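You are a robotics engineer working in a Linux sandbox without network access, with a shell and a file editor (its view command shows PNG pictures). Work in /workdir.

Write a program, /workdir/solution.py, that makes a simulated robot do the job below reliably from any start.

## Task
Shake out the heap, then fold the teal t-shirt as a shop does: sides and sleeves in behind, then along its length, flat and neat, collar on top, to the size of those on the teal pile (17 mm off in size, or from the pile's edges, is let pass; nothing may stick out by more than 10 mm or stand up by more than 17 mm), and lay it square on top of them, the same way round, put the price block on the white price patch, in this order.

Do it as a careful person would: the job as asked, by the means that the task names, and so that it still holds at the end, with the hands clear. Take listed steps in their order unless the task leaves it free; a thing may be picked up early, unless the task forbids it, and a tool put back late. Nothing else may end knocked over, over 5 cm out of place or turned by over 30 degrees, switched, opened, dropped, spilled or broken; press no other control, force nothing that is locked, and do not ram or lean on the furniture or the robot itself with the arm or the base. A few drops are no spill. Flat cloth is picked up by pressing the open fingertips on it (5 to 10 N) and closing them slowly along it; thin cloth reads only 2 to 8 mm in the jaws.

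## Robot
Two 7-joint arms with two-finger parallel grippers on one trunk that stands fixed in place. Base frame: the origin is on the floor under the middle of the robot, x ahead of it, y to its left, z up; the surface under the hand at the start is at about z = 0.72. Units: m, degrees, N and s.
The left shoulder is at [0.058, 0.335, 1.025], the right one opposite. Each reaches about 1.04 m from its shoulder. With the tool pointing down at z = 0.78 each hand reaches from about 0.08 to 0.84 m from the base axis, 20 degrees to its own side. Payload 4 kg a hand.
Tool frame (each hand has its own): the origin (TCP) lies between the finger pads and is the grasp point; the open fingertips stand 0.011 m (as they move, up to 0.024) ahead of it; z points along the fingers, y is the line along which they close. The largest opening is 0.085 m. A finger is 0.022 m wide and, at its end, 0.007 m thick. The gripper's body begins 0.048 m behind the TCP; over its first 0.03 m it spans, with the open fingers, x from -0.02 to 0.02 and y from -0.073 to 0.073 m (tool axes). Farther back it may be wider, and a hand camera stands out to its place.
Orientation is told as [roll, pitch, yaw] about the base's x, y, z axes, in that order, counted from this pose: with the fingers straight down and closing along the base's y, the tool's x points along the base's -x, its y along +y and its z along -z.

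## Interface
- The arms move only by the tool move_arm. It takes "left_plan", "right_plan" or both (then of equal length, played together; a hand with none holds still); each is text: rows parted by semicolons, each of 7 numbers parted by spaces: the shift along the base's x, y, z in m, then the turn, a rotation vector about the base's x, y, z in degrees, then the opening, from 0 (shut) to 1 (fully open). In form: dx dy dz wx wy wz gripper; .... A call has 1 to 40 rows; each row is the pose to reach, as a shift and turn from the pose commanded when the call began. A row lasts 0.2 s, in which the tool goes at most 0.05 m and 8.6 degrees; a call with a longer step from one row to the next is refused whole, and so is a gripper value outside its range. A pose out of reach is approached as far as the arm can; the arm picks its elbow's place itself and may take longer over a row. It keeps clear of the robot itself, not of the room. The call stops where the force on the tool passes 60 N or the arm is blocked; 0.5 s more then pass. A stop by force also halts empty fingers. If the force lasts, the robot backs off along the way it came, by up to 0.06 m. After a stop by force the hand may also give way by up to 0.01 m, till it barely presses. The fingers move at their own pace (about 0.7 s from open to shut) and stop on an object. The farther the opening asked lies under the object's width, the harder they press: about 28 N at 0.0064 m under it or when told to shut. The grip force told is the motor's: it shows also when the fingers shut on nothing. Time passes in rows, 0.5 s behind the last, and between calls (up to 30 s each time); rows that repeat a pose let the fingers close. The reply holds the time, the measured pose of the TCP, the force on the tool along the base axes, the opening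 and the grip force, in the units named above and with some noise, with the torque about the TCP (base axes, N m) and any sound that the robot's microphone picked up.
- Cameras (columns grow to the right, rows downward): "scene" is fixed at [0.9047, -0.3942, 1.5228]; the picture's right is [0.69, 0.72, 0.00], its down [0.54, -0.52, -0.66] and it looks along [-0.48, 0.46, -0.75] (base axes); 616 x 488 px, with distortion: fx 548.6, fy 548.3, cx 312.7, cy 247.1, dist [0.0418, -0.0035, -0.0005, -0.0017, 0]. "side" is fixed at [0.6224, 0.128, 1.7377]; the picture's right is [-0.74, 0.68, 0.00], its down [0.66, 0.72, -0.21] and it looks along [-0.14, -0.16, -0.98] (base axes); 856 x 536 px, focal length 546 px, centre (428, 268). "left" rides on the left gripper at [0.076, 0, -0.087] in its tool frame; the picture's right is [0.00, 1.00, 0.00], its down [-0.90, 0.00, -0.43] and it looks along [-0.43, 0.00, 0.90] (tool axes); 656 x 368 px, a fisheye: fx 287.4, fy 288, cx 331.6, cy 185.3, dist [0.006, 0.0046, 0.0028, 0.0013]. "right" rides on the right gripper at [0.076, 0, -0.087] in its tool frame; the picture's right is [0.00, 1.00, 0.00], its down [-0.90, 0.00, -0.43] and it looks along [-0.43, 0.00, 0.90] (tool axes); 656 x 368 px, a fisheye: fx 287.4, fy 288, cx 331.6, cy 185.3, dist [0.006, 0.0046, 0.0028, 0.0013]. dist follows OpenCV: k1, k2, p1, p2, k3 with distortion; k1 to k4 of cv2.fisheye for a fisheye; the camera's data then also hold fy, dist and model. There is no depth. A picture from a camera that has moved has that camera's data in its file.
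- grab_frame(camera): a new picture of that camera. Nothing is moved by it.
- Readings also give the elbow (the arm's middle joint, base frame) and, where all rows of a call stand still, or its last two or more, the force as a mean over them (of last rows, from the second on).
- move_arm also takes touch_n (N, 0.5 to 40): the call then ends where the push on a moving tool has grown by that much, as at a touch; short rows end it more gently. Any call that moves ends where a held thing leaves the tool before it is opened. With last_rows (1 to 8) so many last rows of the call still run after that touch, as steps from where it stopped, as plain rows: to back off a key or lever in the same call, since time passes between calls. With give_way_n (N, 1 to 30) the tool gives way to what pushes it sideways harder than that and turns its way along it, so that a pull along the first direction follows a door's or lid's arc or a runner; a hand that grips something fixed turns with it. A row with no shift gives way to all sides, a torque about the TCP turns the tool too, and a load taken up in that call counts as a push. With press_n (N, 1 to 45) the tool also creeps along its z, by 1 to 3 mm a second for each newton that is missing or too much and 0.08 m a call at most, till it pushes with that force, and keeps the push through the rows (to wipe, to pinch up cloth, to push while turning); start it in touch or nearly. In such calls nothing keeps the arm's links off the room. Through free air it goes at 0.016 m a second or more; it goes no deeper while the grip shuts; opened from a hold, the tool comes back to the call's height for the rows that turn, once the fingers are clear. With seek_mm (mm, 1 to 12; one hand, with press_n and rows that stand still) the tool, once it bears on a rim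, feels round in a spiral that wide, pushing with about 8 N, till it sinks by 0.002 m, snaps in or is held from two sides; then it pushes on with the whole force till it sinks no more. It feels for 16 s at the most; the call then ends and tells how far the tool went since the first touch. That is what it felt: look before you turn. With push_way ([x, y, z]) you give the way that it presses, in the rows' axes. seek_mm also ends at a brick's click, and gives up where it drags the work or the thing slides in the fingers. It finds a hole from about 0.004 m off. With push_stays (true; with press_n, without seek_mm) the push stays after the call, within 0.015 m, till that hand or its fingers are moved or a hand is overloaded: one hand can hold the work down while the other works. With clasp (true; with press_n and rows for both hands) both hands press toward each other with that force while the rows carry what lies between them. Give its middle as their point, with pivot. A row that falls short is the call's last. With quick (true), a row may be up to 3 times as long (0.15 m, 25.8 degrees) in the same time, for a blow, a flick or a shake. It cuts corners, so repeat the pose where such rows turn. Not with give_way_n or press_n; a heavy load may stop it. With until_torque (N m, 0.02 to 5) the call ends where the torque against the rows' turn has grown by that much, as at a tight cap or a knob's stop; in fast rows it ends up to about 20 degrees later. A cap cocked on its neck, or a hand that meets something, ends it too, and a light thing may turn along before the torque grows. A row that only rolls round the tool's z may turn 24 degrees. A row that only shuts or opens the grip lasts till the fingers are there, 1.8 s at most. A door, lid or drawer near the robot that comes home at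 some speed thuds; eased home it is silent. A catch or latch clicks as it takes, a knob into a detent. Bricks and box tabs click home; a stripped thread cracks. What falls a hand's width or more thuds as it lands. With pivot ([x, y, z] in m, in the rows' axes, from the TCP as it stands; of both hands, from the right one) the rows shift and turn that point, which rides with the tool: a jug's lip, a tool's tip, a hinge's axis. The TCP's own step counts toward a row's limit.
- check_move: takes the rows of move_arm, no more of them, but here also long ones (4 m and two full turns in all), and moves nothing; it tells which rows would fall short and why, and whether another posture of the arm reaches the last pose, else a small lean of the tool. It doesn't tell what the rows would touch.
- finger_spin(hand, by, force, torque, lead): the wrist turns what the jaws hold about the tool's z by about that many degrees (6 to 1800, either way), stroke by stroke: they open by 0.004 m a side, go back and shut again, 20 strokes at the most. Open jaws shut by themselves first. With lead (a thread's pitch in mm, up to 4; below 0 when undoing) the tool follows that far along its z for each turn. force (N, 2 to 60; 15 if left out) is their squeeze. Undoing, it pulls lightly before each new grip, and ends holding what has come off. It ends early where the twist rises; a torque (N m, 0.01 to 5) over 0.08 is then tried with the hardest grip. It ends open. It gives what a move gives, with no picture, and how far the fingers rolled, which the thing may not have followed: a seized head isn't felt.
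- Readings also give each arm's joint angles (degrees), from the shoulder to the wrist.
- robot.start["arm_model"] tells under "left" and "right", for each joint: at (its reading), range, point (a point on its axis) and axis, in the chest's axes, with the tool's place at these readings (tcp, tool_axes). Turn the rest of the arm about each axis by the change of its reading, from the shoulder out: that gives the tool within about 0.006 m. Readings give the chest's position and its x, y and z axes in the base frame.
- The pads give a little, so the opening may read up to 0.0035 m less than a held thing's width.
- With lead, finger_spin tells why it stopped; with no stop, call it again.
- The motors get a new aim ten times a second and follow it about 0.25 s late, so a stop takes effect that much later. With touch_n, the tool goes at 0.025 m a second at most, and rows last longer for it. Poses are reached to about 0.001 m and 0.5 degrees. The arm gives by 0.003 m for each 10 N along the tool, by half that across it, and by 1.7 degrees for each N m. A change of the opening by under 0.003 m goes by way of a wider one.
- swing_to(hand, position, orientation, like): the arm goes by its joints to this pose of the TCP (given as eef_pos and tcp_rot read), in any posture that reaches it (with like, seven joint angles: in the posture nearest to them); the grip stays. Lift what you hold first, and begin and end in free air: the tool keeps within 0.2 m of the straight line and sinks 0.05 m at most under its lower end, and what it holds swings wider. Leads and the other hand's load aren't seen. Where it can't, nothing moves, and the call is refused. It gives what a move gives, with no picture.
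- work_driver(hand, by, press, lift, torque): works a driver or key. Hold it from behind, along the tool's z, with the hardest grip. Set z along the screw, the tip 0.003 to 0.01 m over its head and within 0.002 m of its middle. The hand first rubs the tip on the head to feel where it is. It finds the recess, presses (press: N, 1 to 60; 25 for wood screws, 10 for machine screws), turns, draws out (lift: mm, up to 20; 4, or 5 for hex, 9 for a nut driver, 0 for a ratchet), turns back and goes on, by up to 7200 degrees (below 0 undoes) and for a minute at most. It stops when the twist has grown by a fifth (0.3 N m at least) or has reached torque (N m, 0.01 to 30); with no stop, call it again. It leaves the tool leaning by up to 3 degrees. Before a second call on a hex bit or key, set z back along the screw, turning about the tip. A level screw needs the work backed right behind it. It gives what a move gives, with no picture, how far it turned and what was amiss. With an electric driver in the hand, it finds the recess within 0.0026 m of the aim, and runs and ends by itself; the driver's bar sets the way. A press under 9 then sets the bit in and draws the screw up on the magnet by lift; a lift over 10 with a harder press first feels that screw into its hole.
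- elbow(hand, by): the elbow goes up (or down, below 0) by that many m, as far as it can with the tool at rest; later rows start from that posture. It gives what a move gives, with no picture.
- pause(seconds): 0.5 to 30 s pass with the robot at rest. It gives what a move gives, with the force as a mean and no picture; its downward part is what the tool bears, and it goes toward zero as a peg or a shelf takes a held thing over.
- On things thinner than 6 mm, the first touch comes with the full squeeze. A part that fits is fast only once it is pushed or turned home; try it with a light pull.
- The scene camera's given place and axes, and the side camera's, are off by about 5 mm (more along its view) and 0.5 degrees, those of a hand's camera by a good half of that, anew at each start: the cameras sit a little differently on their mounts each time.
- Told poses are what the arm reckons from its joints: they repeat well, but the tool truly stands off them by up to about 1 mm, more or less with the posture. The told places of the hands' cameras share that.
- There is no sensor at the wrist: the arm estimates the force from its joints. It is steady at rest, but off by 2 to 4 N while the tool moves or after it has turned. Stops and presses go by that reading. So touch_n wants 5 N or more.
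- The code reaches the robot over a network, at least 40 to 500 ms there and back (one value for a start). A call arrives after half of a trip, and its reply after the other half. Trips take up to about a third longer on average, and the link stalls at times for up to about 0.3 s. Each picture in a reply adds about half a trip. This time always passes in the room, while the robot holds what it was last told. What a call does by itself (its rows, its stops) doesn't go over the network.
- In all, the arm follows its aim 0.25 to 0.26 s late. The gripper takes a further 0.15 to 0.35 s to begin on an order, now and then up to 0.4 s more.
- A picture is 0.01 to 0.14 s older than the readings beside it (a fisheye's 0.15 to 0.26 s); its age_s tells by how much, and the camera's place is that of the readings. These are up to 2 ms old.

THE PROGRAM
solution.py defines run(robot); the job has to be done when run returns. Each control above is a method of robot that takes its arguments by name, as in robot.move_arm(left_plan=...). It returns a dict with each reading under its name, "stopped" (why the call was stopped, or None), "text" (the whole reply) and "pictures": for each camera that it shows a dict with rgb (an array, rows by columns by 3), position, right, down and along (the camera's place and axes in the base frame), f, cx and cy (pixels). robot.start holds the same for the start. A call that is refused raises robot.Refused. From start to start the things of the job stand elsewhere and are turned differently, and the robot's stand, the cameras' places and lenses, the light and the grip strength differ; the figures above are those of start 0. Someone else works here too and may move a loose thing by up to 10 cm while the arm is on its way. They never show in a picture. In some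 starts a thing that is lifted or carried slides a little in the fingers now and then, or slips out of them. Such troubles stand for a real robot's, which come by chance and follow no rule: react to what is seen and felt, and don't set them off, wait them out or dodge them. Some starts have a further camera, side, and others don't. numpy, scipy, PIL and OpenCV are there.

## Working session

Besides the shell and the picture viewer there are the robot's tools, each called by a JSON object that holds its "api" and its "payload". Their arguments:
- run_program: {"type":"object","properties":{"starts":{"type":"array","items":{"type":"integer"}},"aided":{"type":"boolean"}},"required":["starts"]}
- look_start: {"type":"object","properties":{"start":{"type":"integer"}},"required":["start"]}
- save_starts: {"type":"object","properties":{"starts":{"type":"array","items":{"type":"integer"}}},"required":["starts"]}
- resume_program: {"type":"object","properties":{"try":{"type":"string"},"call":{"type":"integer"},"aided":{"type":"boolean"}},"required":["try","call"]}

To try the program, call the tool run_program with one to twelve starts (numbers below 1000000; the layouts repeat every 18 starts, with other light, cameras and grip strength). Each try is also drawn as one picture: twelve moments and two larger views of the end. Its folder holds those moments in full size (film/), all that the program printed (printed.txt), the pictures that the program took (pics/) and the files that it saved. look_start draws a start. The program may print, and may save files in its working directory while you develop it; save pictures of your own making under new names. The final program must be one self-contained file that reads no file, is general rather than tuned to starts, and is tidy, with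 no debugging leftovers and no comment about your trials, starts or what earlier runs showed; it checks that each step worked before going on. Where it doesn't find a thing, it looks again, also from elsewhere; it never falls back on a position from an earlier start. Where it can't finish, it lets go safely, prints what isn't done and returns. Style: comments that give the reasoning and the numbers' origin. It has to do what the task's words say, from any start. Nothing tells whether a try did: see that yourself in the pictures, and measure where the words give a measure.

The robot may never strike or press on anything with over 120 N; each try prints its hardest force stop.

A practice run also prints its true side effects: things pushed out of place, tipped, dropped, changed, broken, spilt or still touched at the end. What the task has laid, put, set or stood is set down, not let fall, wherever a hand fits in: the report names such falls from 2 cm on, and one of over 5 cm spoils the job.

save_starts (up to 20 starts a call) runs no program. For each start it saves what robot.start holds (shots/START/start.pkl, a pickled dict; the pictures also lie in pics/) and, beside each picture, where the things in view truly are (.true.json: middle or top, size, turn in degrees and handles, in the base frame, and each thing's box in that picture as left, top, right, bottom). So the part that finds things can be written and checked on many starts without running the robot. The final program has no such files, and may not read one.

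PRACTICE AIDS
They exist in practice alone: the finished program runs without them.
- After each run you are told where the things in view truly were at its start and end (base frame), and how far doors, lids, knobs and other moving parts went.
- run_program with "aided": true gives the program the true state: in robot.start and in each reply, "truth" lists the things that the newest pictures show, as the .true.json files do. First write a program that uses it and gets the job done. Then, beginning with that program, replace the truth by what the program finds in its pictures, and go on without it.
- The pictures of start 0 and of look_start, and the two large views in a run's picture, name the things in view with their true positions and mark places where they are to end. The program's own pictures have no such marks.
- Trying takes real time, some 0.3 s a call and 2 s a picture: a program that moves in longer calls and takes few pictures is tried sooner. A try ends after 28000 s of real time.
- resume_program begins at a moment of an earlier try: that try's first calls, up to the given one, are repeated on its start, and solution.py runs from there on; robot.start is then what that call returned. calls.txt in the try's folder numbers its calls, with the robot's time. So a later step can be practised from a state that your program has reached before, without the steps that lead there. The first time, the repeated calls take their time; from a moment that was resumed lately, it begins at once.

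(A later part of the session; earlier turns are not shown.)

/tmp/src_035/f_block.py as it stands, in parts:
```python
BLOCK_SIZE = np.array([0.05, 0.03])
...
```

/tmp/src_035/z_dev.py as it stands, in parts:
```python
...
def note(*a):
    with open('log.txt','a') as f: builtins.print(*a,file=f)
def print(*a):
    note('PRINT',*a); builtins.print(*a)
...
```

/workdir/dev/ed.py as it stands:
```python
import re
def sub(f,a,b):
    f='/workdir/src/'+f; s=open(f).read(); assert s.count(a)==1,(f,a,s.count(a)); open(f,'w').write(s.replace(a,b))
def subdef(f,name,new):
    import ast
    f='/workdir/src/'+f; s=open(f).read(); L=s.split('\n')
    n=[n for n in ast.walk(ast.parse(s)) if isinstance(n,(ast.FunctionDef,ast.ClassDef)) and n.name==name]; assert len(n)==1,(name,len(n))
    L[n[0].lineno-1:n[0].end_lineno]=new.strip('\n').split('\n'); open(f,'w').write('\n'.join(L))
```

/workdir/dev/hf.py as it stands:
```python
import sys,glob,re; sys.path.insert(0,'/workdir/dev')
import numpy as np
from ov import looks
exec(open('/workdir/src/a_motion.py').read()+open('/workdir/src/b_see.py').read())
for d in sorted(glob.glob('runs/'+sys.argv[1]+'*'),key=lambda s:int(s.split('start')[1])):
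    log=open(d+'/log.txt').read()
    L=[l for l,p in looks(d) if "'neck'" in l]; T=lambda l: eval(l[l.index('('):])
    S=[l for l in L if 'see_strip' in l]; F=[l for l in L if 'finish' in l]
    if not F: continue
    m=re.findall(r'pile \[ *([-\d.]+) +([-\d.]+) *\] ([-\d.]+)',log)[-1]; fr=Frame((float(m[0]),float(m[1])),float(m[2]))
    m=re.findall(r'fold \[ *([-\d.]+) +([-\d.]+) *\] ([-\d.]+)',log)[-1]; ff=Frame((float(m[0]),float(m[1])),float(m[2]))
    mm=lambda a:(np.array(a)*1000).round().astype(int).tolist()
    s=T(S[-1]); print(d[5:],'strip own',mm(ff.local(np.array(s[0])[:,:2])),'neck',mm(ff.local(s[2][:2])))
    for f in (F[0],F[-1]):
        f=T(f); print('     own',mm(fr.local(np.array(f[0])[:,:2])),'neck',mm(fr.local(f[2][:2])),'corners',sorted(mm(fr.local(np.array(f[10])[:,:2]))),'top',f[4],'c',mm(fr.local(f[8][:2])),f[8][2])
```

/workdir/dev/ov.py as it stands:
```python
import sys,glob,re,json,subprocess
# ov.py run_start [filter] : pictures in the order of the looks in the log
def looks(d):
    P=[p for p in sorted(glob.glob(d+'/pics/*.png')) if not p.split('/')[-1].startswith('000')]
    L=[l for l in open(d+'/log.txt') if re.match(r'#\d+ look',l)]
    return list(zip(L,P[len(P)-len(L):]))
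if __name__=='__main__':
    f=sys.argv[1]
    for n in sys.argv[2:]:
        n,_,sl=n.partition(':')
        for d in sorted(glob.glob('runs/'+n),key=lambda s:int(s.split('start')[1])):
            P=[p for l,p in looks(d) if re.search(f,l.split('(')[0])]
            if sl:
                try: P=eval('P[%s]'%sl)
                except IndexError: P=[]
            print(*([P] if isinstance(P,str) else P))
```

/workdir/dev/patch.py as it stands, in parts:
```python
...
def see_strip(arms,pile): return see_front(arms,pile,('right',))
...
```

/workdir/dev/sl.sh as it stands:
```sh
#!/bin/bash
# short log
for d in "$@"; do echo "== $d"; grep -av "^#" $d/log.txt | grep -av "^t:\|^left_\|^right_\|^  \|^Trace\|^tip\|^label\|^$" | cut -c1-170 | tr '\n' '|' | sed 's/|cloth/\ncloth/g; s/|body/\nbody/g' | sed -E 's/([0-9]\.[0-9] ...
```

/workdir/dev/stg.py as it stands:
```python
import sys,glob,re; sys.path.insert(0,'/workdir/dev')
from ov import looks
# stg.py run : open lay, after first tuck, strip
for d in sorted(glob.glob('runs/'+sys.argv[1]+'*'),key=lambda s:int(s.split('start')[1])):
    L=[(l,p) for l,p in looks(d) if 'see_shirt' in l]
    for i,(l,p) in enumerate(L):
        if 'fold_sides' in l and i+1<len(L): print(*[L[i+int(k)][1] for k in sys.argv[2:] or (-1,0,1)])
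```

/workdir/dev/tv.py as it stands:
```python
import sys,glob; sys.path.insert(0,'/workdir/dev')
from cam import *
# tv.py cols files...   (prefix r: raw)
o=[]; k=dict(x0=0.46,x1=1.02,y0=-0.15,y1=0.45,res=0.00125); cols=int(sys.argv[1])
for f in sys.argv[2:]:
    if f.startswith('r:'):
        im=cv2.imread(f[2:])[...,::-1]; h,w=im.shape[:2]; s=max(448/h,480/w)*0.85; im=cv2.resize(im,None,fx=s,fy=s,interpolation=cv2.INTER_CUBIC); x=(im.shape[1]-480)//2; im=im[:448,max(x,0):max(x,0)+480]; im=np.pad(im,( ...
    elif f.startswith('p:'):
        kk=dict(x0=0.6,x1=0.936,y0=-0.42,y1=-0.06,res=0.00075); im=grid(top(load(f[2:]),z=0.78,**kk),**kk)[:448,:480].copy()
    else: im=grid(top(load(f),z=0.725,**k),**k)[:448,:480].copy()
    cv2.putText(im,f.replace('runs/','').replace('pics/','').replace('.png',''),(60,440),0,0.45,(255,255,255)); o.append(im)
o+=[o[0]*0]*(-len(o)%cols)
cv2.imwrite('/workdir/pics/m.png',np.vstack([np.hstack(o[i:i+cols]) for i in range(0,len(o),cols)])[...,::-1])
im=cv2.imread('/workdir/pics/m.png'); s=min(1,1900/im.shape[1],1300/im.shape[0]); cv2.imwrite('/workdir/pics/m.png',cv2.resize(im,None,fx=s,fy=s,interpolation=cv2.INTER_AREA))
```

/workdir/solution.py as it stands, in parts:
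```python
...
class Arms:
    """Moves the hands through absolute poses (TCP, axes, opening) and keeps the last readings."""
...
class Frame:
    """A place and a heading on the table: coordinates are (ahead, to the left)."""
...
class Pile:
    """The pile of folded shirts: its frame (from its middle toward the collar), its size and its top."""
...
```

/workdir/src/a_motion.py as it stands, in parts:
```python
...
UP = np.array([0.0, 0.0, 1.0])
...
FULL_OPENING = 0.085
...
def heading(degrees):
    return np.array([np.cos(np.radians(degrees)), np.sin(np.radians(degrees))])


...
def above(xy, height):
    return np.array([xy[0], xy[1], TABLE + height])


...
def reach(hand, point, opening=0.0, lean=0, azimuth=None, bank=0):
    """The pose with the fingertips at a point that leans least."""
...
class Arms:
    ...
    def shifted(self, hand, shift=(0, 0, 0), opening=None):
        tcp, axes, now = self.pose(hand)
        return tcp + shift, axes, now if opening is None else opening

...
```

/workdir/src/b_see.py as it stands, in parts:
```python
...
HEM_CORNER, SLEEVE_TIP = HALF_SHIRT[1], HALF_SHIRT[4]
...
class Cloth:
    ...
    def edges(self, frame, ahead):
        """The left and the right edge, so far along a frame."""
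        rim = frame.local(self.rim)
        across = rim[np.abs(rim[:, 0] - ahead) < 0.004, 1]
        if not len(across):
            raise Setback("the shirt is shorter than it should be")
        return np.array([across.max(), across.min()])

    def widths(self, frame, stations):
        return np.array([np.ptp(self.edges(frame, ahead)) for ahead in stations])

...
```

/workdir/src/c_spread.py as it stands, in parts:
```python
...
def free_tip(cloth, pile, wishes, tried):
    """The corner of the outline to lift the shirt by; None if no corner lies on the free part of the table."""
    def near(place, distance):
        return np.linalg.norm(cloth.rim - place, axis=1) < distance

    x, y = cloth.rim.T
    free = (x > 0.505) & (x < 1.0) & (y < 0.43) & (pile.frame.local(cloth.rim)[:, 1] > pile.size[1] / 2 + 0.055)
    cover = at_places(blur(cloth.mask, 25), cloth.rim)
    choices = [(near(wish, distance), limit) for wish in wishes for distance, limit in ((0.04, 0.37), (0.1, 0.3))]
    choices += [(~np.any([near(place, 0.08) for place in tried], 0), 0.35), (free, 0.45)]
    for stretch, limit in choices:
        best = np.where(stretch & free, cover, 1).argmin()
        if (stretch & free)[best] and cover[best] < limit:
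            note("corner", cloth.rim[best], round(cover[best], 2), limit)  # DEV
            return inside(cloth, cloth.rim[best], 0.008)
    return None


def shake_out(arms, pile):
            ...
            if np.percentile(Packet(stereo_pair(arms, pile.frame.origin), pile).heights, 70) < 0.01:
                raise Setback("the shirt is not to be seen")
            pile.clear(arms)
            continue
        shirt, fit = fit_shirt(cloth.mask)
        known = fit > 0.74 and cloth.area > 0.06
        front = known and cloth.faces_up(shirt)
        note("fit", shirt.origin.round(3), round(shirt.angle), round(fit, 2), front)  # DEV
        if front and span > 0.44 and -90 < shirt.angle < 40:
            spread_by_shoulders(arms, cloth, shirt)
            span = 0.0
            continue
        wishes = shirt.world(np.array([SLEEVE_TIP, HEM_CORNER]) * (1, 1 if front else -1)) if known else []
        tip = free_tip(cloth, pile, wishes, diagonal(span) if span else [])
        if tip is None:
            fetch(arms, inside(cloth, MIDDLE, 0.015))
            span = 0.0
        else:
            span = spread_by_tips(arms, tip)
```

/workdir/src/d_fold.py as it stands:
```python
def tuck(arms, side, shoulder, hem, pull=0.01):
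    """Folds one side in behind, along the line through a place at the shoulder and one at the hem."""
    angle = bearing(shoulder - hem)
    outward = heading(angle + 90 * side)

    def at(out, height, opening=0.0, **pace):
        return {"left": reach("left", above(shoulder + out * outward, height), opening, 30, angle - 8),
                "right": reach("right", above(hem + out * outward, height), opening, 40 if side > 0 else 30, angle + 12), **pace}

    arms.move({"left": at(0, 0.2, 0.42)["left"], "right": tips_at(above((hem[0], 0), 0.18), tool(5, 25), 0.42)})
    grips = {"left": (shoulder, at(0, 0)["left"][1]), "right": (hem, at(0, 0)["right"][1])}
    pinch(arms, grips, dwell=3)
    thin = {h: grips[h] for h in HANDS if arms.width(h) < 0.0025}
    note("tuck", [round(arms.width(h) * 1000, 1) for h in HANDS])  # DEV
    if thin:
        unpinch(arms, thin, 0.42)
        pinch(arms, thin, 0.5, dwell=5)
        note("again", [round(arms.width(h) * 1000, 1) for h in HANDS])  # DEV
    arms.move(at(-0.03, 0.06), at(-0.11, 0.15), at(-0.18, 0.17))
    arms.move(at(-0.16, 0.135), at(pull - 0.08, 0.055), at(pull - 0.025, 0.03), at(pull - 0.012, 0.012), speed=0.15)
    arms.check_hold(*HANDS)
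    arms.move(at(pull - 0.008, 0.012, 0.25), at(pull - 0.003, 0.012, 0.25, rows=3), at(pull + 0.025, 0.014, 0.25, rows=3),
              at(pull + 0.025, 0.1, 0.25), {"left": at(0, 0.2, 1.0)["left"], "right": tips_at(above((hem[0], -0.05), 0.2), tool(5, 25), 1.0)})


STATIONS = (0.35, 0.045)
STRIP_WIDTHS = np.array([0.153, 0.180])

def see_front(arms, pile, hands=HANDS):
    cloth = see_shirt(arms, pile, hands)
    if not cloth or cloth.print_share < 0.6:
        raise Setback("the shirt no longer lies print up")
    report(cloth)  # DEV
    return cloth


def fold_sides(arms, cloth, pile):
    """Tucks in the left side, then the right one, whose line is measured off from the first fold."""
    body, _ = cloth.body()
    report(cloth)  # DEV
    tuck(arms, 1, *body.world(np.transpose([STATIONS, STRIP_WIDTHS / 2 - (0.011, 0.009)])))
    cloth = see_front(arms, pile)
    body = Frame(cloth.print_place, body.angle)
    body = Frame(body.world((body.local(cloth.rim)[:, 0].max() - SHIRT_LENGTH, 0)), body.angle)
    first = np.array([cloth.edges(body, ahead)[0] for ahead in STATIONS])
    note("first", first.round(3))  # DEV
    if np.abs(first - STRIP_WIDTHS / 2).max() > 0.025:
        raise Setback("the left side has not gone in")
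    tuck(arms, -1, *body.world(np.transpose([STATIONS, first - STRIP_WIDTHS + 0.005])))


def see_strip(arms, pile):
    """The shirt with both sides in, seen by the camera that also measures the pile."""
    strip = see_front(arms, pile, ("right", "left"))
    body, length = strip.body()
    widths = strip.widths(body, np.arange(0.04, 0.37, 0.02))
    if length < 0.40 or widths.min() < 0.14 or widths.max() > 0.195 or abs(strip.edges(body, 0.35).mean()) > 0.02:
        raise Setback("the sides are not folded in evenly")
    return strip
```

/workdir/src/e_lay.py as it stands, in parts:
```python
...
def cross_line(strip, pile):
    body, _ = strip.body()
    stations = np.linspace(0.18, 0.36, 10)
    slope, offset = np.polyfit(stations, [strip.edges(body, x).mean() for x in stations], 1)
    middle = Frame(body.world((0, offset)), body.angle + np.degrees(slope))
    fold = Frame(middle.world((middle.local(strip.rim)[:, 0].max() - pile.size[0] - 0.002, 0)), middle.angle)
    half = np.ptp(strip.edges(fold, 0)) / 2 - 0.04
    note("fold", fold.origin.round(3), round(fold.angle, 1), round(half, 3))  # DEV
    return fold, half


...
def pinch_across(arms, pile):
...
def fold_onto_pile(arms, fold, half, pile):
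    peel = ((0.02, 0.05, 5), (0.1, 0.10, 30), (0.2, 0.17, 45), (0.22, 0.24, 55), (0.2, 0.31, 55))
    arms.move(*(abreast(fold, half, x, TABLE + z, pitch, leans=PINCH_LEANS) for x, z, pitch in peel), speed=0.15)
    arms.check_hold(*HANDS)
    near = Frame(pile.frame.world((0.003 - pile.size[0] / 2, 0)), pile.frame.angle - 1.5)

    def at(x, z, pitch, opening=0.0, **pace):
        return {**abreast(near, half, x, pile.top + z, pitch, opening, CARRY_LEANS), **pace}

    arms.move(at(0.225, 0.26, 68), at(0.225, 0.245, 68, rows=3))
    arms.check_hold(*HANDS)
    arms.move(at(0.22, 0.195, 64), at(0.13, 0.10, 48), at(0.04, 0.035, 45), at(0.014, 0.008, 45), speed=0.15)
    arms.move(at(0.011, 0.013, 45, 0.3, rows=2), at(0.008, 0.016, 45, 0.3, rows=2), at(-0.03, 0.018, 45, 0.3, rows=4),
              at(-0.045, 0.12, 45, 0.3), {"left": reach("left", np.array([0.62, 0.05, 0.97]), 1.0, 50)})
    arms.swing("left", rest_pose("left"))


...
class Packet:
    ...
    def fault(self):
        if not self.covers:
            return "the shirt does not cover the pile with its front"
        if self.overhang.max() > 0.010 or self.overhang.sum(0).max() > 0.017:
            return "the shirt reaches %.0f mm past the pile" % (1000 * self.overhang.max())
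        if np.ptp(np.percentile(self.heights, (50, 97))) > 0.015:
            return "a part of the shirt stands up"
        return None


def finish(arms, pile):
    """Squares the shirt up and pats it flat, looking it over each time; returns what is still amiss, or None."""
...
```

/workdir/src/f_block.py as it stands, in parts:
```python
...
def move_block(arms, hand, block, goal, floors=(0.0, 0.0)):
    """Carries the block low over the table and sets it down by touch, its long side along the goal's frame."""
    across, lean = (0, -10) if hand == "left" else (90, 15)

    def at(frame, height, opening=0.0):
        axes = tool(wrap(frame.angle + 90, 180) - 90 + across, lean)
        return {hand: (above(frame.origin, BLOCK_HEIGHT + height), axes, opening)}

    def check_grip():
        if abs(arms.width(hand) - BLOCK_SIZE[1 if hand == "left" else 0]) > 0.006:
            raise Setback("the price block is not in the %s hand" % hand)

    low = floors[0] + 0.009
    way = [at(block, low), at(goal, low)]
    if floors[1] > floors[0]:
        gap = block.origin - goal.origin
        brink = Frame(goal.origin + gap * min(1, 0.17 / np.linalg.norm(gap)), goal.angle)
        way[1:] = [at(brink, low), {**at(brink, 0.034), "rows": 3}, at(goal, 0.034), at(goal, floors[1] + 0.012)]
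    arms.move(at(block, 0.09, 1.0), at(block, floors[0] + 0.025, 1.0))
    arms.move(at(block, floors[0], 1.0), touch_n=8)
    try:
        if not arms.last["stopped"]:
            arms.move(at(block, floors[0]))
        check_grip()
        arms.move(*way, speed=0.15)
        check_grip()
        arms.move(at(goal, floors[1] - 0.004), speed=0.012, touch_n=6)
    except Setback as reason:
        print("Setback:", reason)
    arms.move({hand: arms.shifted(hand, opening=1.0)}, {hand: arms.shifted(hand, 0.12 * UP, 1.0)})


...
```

```bash
cd /workdir; cat dev/exp.sh; sed -n '30,50p' runs/022_start0/calls.txt | cut -c1-100; grep -a "^#.*look" runs/022_start0/log.txt | cut -c1-80; echo; sed -n '40,48p' runs/038_start40/calls.txt | cut -c1-80; grep -a "^#4[0-9]" runs/038_start40/log.txt | cut -c1-110; cd dev; python3 - <<'E'
from ed import *
sub('c_spread.py','''    choices = [(near(wish, distance), limit) for wish in wishes for distance, limit in ((0.04, 0.37), (0.1, 0.3))]
    choices += [(~np.any([near(place, 0.08) for place in tried], 0), 0.35), (free, 0.45)]
    for stretch, limit in choices:
        best = np.where(stretch & free, cover, 1).argmin()
        if (stretch & free)[best] and cover[best] < limit:''','''    fresh = free & ~np.any([near(place, 0.08) for place in tried], 0)
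    choices = [(fresh & near(wish, distance), limit) for wish in wishes for distance, limit in ((0.04, 0.37), (0.1, 0.3))]
    for stretch, limit in choices + [(fresh, 0.35), (free, 0.45)]:
        best = np.where(stretch, cover, 1).argmin()
        if stretch[best] and cover[best] < limit:''')
sub('c_spread.py','np.array([SLEEVE_TIP, HEM_CORNER]) * (1, 1 if front else -1)','np.array([SLEEVE_TIP, SLEEVE_TIP * (1, -1), HEM_CORNER]) * (1, 1 if front else -1)')
sub('c_spread.py','-90 < shirt.angle < 40','-20 < shirt.angle < 40')
sub('d_fold.py',' or widths.max() > 0.195 or abs(strip.edges(body, 0.35).mean()) > 0.02:',' or widths.max() > 0.205:')
sub('d_fold.py','def tuck(arms, side, shoulder, hem, pull=0.01):','def tuck(arms, side, shoulder, hem, lift, pull=0.01):')
sub('d_fold.py','''        return {"left": reach("left", above(shoulder + out * outward, height), opening, 30, angle - 8),
                "right": reach("right", above(hem + out * outward, height),''','''        taut = TAUT * heading(angle) * (height > 0)
        return {"left": reach("left", above(shoulder + out * outward + taut, height), opening, 30, angle - 8),
                "right": reach("right", above(hem + out * outward - taut, height),''')
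sub('d_fold.py','at(-0.11, 0.15), at(-0.18, 0.17))','at(-0.65 * lift, 0.88 * lift), at(-1.05 * lift, lift))')
sub('d_fold.py','at(-0.16, 0.135),','at(-0.94 * lift, 0.8 * lift),')
sub('d_fold.py','STATIONS = (0.35, 0.045)','TAUT = 0.005\nSTATIONS = (0.35, 0.045)')
sub('d_fold.py','(0.011, 0.009)])))','(0.011, 0.009)])), lift=0.17)')
sub('d_fold.py','STRIP_WIDTHS + 0.005])))','STRIP_WIDTHS + 0.005])), lift=0.15)')
sub('f_block.py','''    across, lean = (0, -10) if hand == "left" else (90, 15)
''','''    across, lean, width = (0, -10, BLOCK_SIZE[1]) if hand == "left" else (90, 15, BLOCK_SIZE[0])
    wide = (width + 0.03) / FULL_OPENING
''')
sub('f_block.py','BLOCK_SIZE[1 if hand == "left" else 0]) >','width) >')
sub('f_block.py','at(block, 0.09, 1.0), at(block, floors[0] + 0.025, 1.0)','at(block, 0.09, wide), at(block, floors[0] + 0.025, wide)')
sub('f_block.py','at(block, floors[0], 1.0)','at(block, floors[0], wide)')
sub('f_block.py','arms.shifted(hand, opening=1.0)}, {hand: arms.shifted(hand, 0.12 * UP, 1.0)})','arms.shifted(hand, opening=wide)}, {hand: arms.shifted(hand, 0.12 * UP, wide)})')
E
```

```text
#!/bin/bash
# exp.sh file : solution.py with this main instead of y_main
cd /workdir; cat src/[a-x]_*.py $1 src/z_dev.py > solution.py
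30 94.4 s move_arm
31 94.5 s grab_frame
32 97.3 s move_arm
33 106.9 s move_arm
34 109.7 s move_arm
35 109.9 s grab_frame
36 113.6 s move_arm
37 118.3 s move_arm
38 121.3 s move_arm
39 121.4 s grab_frame
40 124.7 s move_arm
41 129.4 s move_arm
42 131.6 s move_arm
43 131.8 s grab_frame
44 135.5 s move_arm
45 139.3 s move_arm
46 141.6 s move_arm
47 141.8 s grab_frame
48 143.4 s move_arm
49 143.6 s grab_frame
50 144.9 s move_arm
#4 look left overview ([[0.519, 0.26, 0.728], [0.51, -0.035, 0.725], [0.796, -0.
#8 look scene tuck ([[0.519, 0.035, 0.847], [0.517, -0.026, 0.725], [0.796, -0.0
#12 look left overview ([[0.522, 0.172, 0.721], [0.517, -0.025, 0.726], [0.801, 
#16 look scene tuck ([[0.525, 0.172, 0.722], [0.513, 0.213, 0.828], [0.826, 0.18
#20 look left overview ([[0.525, 0.17, 0.722], [0.511, 0.099, 0.721], [0.824, 0.
#22 look left st ([[0.525, 0.17, 0.722], [0.511, 0.099, 0.721], [0.824, 0.182, 0
#24 look left st ([[0.525, 0.17, 0.722], [0.511, 0.099, 0.721], [0.824, 0.182, 0

40 94.4 s move_arm
41 97.1 s move_arm
42 103.3 s move_arm
43 106.1 s move_arm
44 109.3 s move_arm
45 110.4 s pause
46 110.5 s grab_frame
47 114.1 s move_arm
48 123.9 s move_arm
#40 move_ persist/stack_shirt/shake_out/spread_by_shoulders real 517 t 94.4  | l [0.677, 0.219, 1.186] w3.6 g4
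#41 move_ persist/stack_shirt/shake_out/spread_by_shoulders/shake real 541 t 97.1  | l [0.677, 0.219, 1.186] w
#42 move_ persist/stack_shirt/shake_out/spread_by_shoulders real 608 t 103.3  | l [0.879, 0.219, 0.756] w3.6 g
#43 move_ persist/stack_shirt/shake_out/spread_by_shoulders/unpinch real 631 t 106.1  | l [0.881, 0.219, 0.843
#44 move_ persist/stack_shirt/shake_out/see_shirt/overview real 635 t 109.3  | l [0.596, 0.13, 1.154] w84.8 g0
#45 pause persist/stack_shirt/shake_out/see_shirt/overview real 638 t 110.4  | l [0.596, 0.13, 1.154] w84.8 g0
#46 look left persist/stack_shirt/shake_out/see_shirt/overview
#47 move_ persist/stack_shirt/fold_sides/tuck real 645 t 114.1  | l [0.87, 0.17, 0.946] w36.1 g0 F[2, -1, 1] |
#48 move_ persist/stack_shirt/fold_sides/tuck/pinch real 750 t 123.9  | l [0.869, 0.17, 0.758] w3.6 g26 F[3, -
#49 move_ persist/stack_shirt/fold_sides/tuck real 785 t 126.1  | l [0.864, -0.01, 0.915] w3.6 g26 F[2, 0, 0] 
```

```bash
cd /workdir; cat > dev/x_tuck.py <<'E'
def main(robot):
    arms = Arms(robot)
    pile = Pile.__new__(Pile); pile.frame, pile.size, pile.top = Frame((0.763,-0.227),7.5), np.array([0.227,0.184]), 0.768
    fold_sides(arms, see_front(arms, pile), pile)
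    see_strip(arms, pile)
E
sed -i 's/np.array(\[0.153, 0.180\])/np.array([0.157, 0.183])/' src/d_fold.py; cat src/[a-z]_*.py > solution.py; python3 dev/mock.py 3 /workdir/dev/patch.py 2>&1 | cut -c1-200; dev/exp.sh dev/x_tuck.py
```

```text
call 94 ['pinch_across:896', 'pinch:537'] rows 16 {'arms': 0.035} {'left': [-2, 68, -14, 51, -15, 60, -88], 'right': [19, 73, -15, 39, -3, 55, 72]}
call 95 ['stack_shirt:1126', 'fold_onto_pile:906'] rows 16 {'arms': 0.019} {'left': [-8, 52, -29, 59, -10, 19, -69], 'right': [28, 59, 6, 40, 1, 23, 72]}
call 96 ['stack_shirt:1126', 'fold_onto_pile:913'] rows 11 {'arms': 0.032, 'post': 0.024} {'left': [17, 66, -37, 51, -7, -2, -64], 'right': [-31, 49, -42, 90, 11, -14, 107]}
call 97 ['stack_shirt:1126', 'fold_onto_pile:915'] rows 13 {'post': 0.025} {'left': [17, 68, -37, 88, -7, -25, -79], 'right': [-31, 53, -32, 121, 8, -28, 107]}
call 108 ['finish:998', 'nudge:940'] rows 40 {'post': 0.022} {'right': [23, 75, 35, 39, 5, 60, -11]}
call 109 ['finish:998', 'nudge:940'] rows 8 {'post': 0.026} {'right': [21, 70, 35, 38, 5, 64, -7]}
mock ok, t 257.59999999999997 calls 155 3:1.0/1.0 12:1.0/0.3 15:1.0/1.0 18:0.4/1.0 19:0.0/1.0 21:0.0/0.8 31:0.0/0.0 35:0.5/0.5 36:1.0/1.0 39:0.4/1.0 40:0.0/1.0 42:0.0/0.8 52:0.0/0.0 56:0.5/0.5 57:1.0/
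```

{"api": "resume_program", "payload": {"try": "038_start40", "call": 43, "aided": true}}

```text
start 40: the program ran to its end; ended at 165 s after 19 calls; force stops 0; side effects: none; picture: runs/039_start40/film.png
truly, at the start (base frame, m): teal t-shirt middle [0.745, 0.146, 0.752], its own corners (two of the hem, then the upper outer ends) [[0.666, 0.141, 0.721], [0.738, 0.151, 0.721], [0.794, 0.048, 0.721], [0.69, 0.223, 0.721]], the middle of its top edge [0.829, 0.124, 0.725], 20% lying open; price block middle [0.578, 0.353, 0.735], turned -88.0 degrees; white price patch top [0.585, -0.243, 0.729], turned -84.0 degrees; market board middle [0.719, -0.229, 0.724], turned -84.0 degrees; folded teal t-shirt middle [0.767, -0.227, 0.76], turned -83.0 degrees; folded teal t-shirt middle [0.767, -0.219, 0.739], turned -85.0 degrees
truly, at the end (base frame, m): teal t-shirt middle [0.729, 0.103, 0.728], its own corners (two of the hem, then the upper outer ends) [[0.502, 0.126, 0.722], [0.5, 0.055, 0.722], [0.813, 0.144, 0.725], [0.835, 0.033, 0.724]], the middle of its top edge [0.92, 0.104, 0.722], 48% lying open; price block middle [0.578, 0.353, 0.735], turned -88.0 degrees; white price patch top [0.585, -0.243, 0.729], turned -84.0 degrees
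```

```bash
cd /workdir; dev/sl.sh runs/039_*; grep -a "look" runs/039_*/log.txt | cut -c1-260; python3 dev/tv.py 3 $(python3 -c "
import sys,glob; sys.path.insert(0,'dev')
from ov import looks
print(*[p for l,p in looks(glob.glob('runs/039_*')[0])])")
```

```text
== runs/039_start40
body 0.92 [0.525 0.089] 2.4 0.443 0.27 [[160, -159], [159, -160], [157, -160], [158, -160], [145, -141]]
body 0.92 [0.525 0.089] 2.4 0.443 0.27 [[160, -159], [159, -160], [157, -160], [158, -160], [145, -141]]|tuck [3.1, 3.1]
body 0.96 [0.526 0.061] 8.9 0.462 0.271 [[132, -121], [122, -128], [109, -139], [96, -153], [86, -135]]|first [0.078 0.088]|tuck [3.6, 3.9]
body 1.0 [0.518 0.094] 2.0 0.437 0.278 [[86, -95], [88, -86], [85, -80], [81, -74], [80, -73]]|
#3 look left see_front/see_shirt/overview ([[0.504, 0.242, 0.733], [0.512, -0.068, 0.734], [0.792, -0.016, 0.721], [0.793, 0.243, 0.722]], 'neck', [0.926, 0.104, 0.722], 'top', 0.744, 'open', 0.86, 'centre', [0.732, 0.095, 0.725], 'corners', [[0.511, -0.07, 0.
#11 look left fold_sides/see_front/see_shirt/overview ([[0.503, 0.128, 0.722], [0.516, -0.052, 0.734], [0.791, -0.014, 0.721], [0.83, 0.039, 0.722]], 'neck', [0.924, 0.118, 0.722], 'top', 0.743, 'open', 0.68, 'centre', [0.729, 0.082, 0.725], 'corners', [[0.514
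#19 look right see_strip/see_front/see_shirt/overview ([[0.502, 0.126, 0.722], [0.5, 0.055, 0.722], [0.813, 0.144, 0.725], [0.835, 0.033, 0.724]], 'neck', [0.92, 0.104, 0.722], 'top', 0.748, 'open', 0.48, 'centre', [0.729, 0.103, 0.728], 'corners', [[0.518, -0
```

View /workdir/pics/m.png

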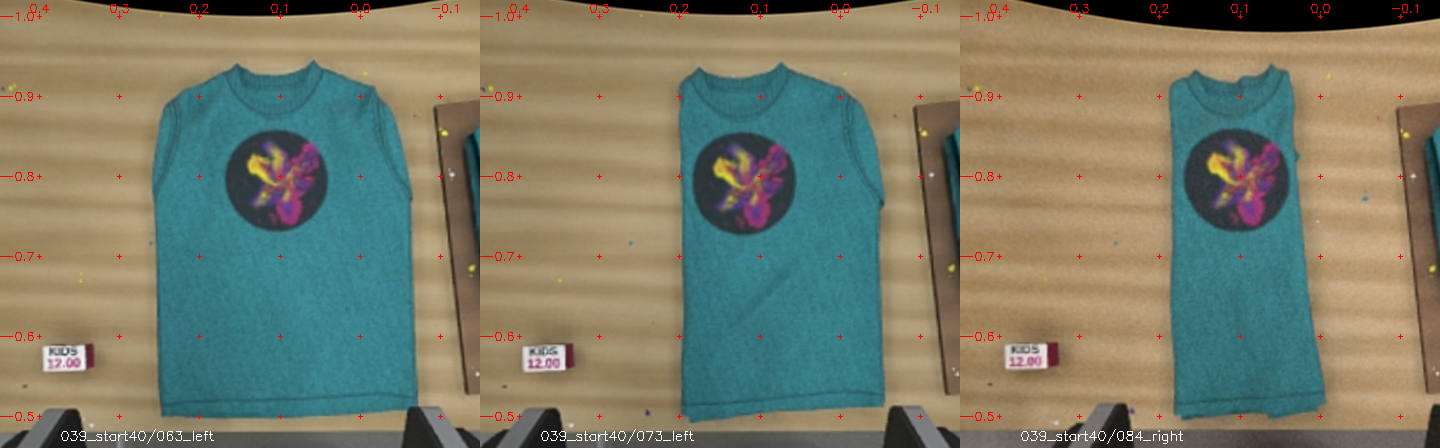

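```bash
cd /workdir; cat > dev/x_tuck.py <<'E'
def main(robot):
    arms = Arms(robot)
    pile = Pile.__new__(Pile); pile.frame, pile.size, pile.top = Frame((0.763,-0.227),7.5), np.array([0.227,0.184]), 0.768
    note("pile", pile.frame.origin.round(3), round(pile.frame.angle, 1), pile.size.round(3))
    fold_sides(arms, see_front(arms, pile), pile)
    fold_onto_pile(arms, *pinch_across(arms, pile), pile)
    note(finish(arms, pile))
E
cd dev; python3 - <<'E'
from ed import *
sub('d_fold.py','np.array([0.157, 0.183])','np.array([0.170, 0.187])')
sub('d_fold.py','hem, lift, pull=0.01):','hem, lift=0.165, pull=0.01):')
sub('d_fold.py',', lift=0.17)',')')
sub('d_fold.py',', lift=0.15)',')')
sub('e_lay.py','- pile.size[0] - 0.002, 0)','- pile.size[0] - 0.009, 0)')
sub('e_lay.py','pile.frame.angle - 1.5)','pile.frame.angle - 1)')
sub('e_lay.py','self.overhang.max() > 0.010 or','self.overhang.max() > 0.012 or')
E
cd ..; dev/exp.sh dev/x_tuck.py
```

```text
(no output)
```

{"api": "resume_program", "payload": {"try": "038_start40", "call": 43, "aided": true}}

```text
start 40: the program ran to its end; ended at 273 s after 57 calls; force stops 0; side effects: none; picture: runs/040_start40/film.png
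truly, at the start (base frame, m): teal t-shirt middle [0.745, 0.146, 0.752], its own corners (two of the hem, then the upper outer ends) [[0.666, 0.141, 0.721], [0.738, 0.151, 0.721], [0.794, 0.048, 0.721], [0.69, 0.223, 0.721]], the middle of its top edge [0.829, 0.124, 0.725], 20% lying open; price block middle [0.578, 0.353, 0.735], turned -88.0 degrees; white price patch top [0.585, -0.243, 0.729], turned -84.0 degrees; market board middle [0.719, -0.229, 0.724], turned -84.0 degrees; folded teal t-shirt middle [0.767, -0.227, 0.76], turned -83.0 degrees; folded teal t-shirt middle [0.767, -0.219, 0.739], turned -85.0 degrees
truly, at the end (base frame, m): teal t-shirt middle [0.756, -0.227, 0.781], its own corners (two of the hem, then the upper outer ends) [[0.837, -0.186, 0.777], [0.846, -0.261, 0.776], [0.8, -0.166, 0.785], [0.796, -0.247, 0.779]], the middle of its top edge [0.874, -0.21, 0.772], 30% lying open; price block middle [0.578, 0.353, 0.735], turned -88.0 degrees; white price patch top [0.585, -0.243, 0.729], turned -84.0 degrees; bottle of white paint middle [0.837, -0.48, 1.179], turned -99.0 degrees; folded teal t-shirt middle [0.767, -0.227, 0.76], turned -83.0 degrees; folded teal t-shirt middle [0.767, -0.219, 0.739], turned -85.0 degrees; market board middle [0.719, -0.229, 0.724], turned -84.0 degrees
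```

```bash
cd /workdir; dev/sl.sh runs/040_*; python3 dev/hf.py 040; python3 dev/pm.py 040; cp pics/m.png pics/m2.png; python3 dev/tv.py 3 $(python3 dev/stg.py 040); python3 -c "
import cv2,numpy as np
a=cv2.imread('pics/m.png'); b=cv2.imread('pics/m2.png'); b=cv2.resize(b,(b.shape[1]*a.shape[0]//b.shape[0],a.shape[0])); cv2.imwrite('pics/m.png',np.hstack([a[:,480:],b]))"
```

```text
== runs/040_start40
pile [ 0.763 -0.227] 7.5 [0.227 0.184]
body 0.92 [0.525 0.089] 2.4 0.443 0.27 [[161, -159], [159, -160], [157, -160], [158, -160], [145, -141]]
body 0.92 [0.525 0.089] 2.4 0.443 0.27 [[161, -159], [159, -160], [157, -160], [158, -160], [145, -141]]|tuck [5.3, 2.8]
body 0.94 [0.535 0.066] 8.5 0.472 0.27 [[132, -122], [124, -129], [115, -139], [103, -151], [93, -131]]|first [0.082 0.087]|tuck [3.1, 3.9]
body 0.94 [0.527 0.098] 0.1 0.437 0.274 [[89, -98], [92, -90], [94, -83], [92, -79], [89, -77]]|fold [0.707 0.105] 0.1 0.049|cross [6.4, 5.6]|packet [[0.0, 11.0], [5.0, 10.0]] [20. 23. 27. 33. 35.] 1.02 [(0.02, 1), (0.07, 1), (-0.03, -1), (0.02, -1), (0.07, -1)] [[-0.044, 0.067], [0.039, -0.068], [0.006, 0.067]|packet [[3.0, 8.0], [3.0, 3.0]] [18. 21. 24. 29. 30.] 0.98 [(0.02, 1), (0.07, 1)] []|packet [[3.0, -1.0], [3.0, 3.0]] [18. 21. 24. 30. 34.] 0.98 [] [[0.063, 0.067]]|packet [[3.0, 5.0], [2.0, 3.0]] [18. 21. 25. 29. 29.] 0.99 [] []|None|
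040_start40 strip own [[-195, 24], [-198, -53], [134, 66], [120, -52]] neck [223, -7]
     own [[80, 34], [71, -51], [42, 54], [31, -25]] neck [108, 1] corners [[-111, -82], [-109, 86], [86, 106], [103, -92]] top 0.805 c [-8, -1] 0.782
     own [[79, 31], [78, -45], [45, 56], [30, -24]] neck [112, 2] corners [[-109, 88], [-108, -84], [103, -89], [105, 82]] top 0.799 c [-7, 1] 0.781
040_start40 ends [-118.  118.] edges [[89, -91], [91, -89], [96, -96], [99, -97], [91, -90]] W 195 print [-24.  -4.] top ['0.799']
```

View /workdir/pics/m.png

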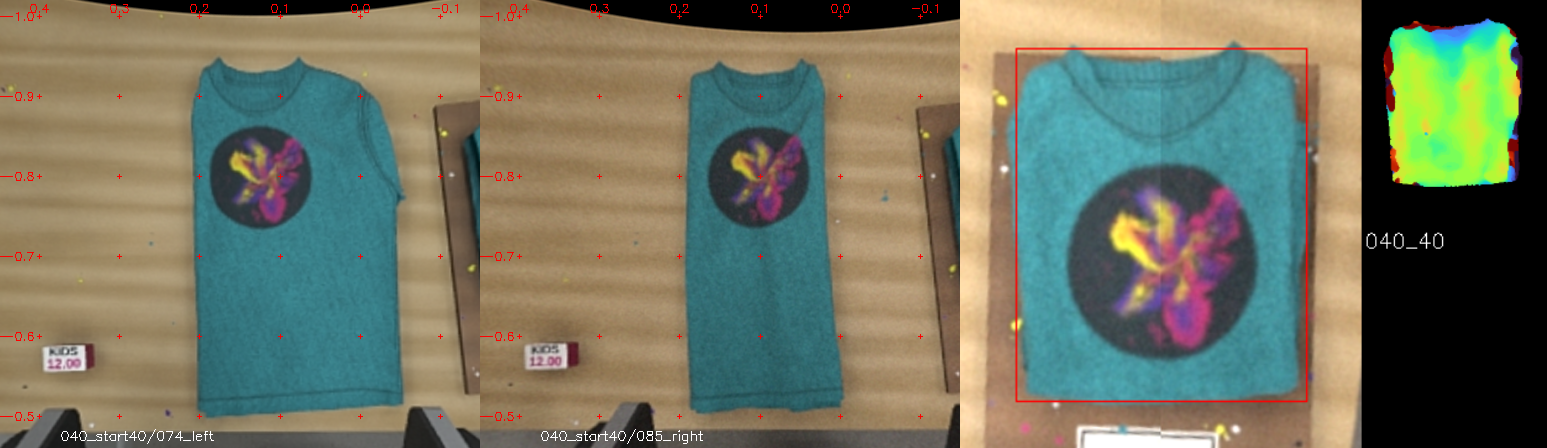

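```bash
cd /workdir; python3 dev/pm.py 040:-3 040:-2 040:-1 040
```

```text
040_start40 ends [-120.  115.] edges [[86, -91], [90, -94], [98, -103], [103, -102], [103, -94]] W 208 print [-27.  -8.] top ['0.799']
040_start40 ends [-118.  117.] edges [[89, -91], [91, -89], [98, -95], [102, -96], [97, -89]] W 198 print [-24.  -4.] top ['0.799']
040_start40 ends [-118.  117.] edges [[89, -91], [90, -89], [91, -96], [91, -96], [84, -89]] W 190 print [-25.  -4.] top ['0.799']
040_start40 ends [-118.  118.] edges [[89, -91], [91, -89], [96, -96], [99, -97], [91, -90]] W 195 print [-24.  -4.] top ['0.799']
```

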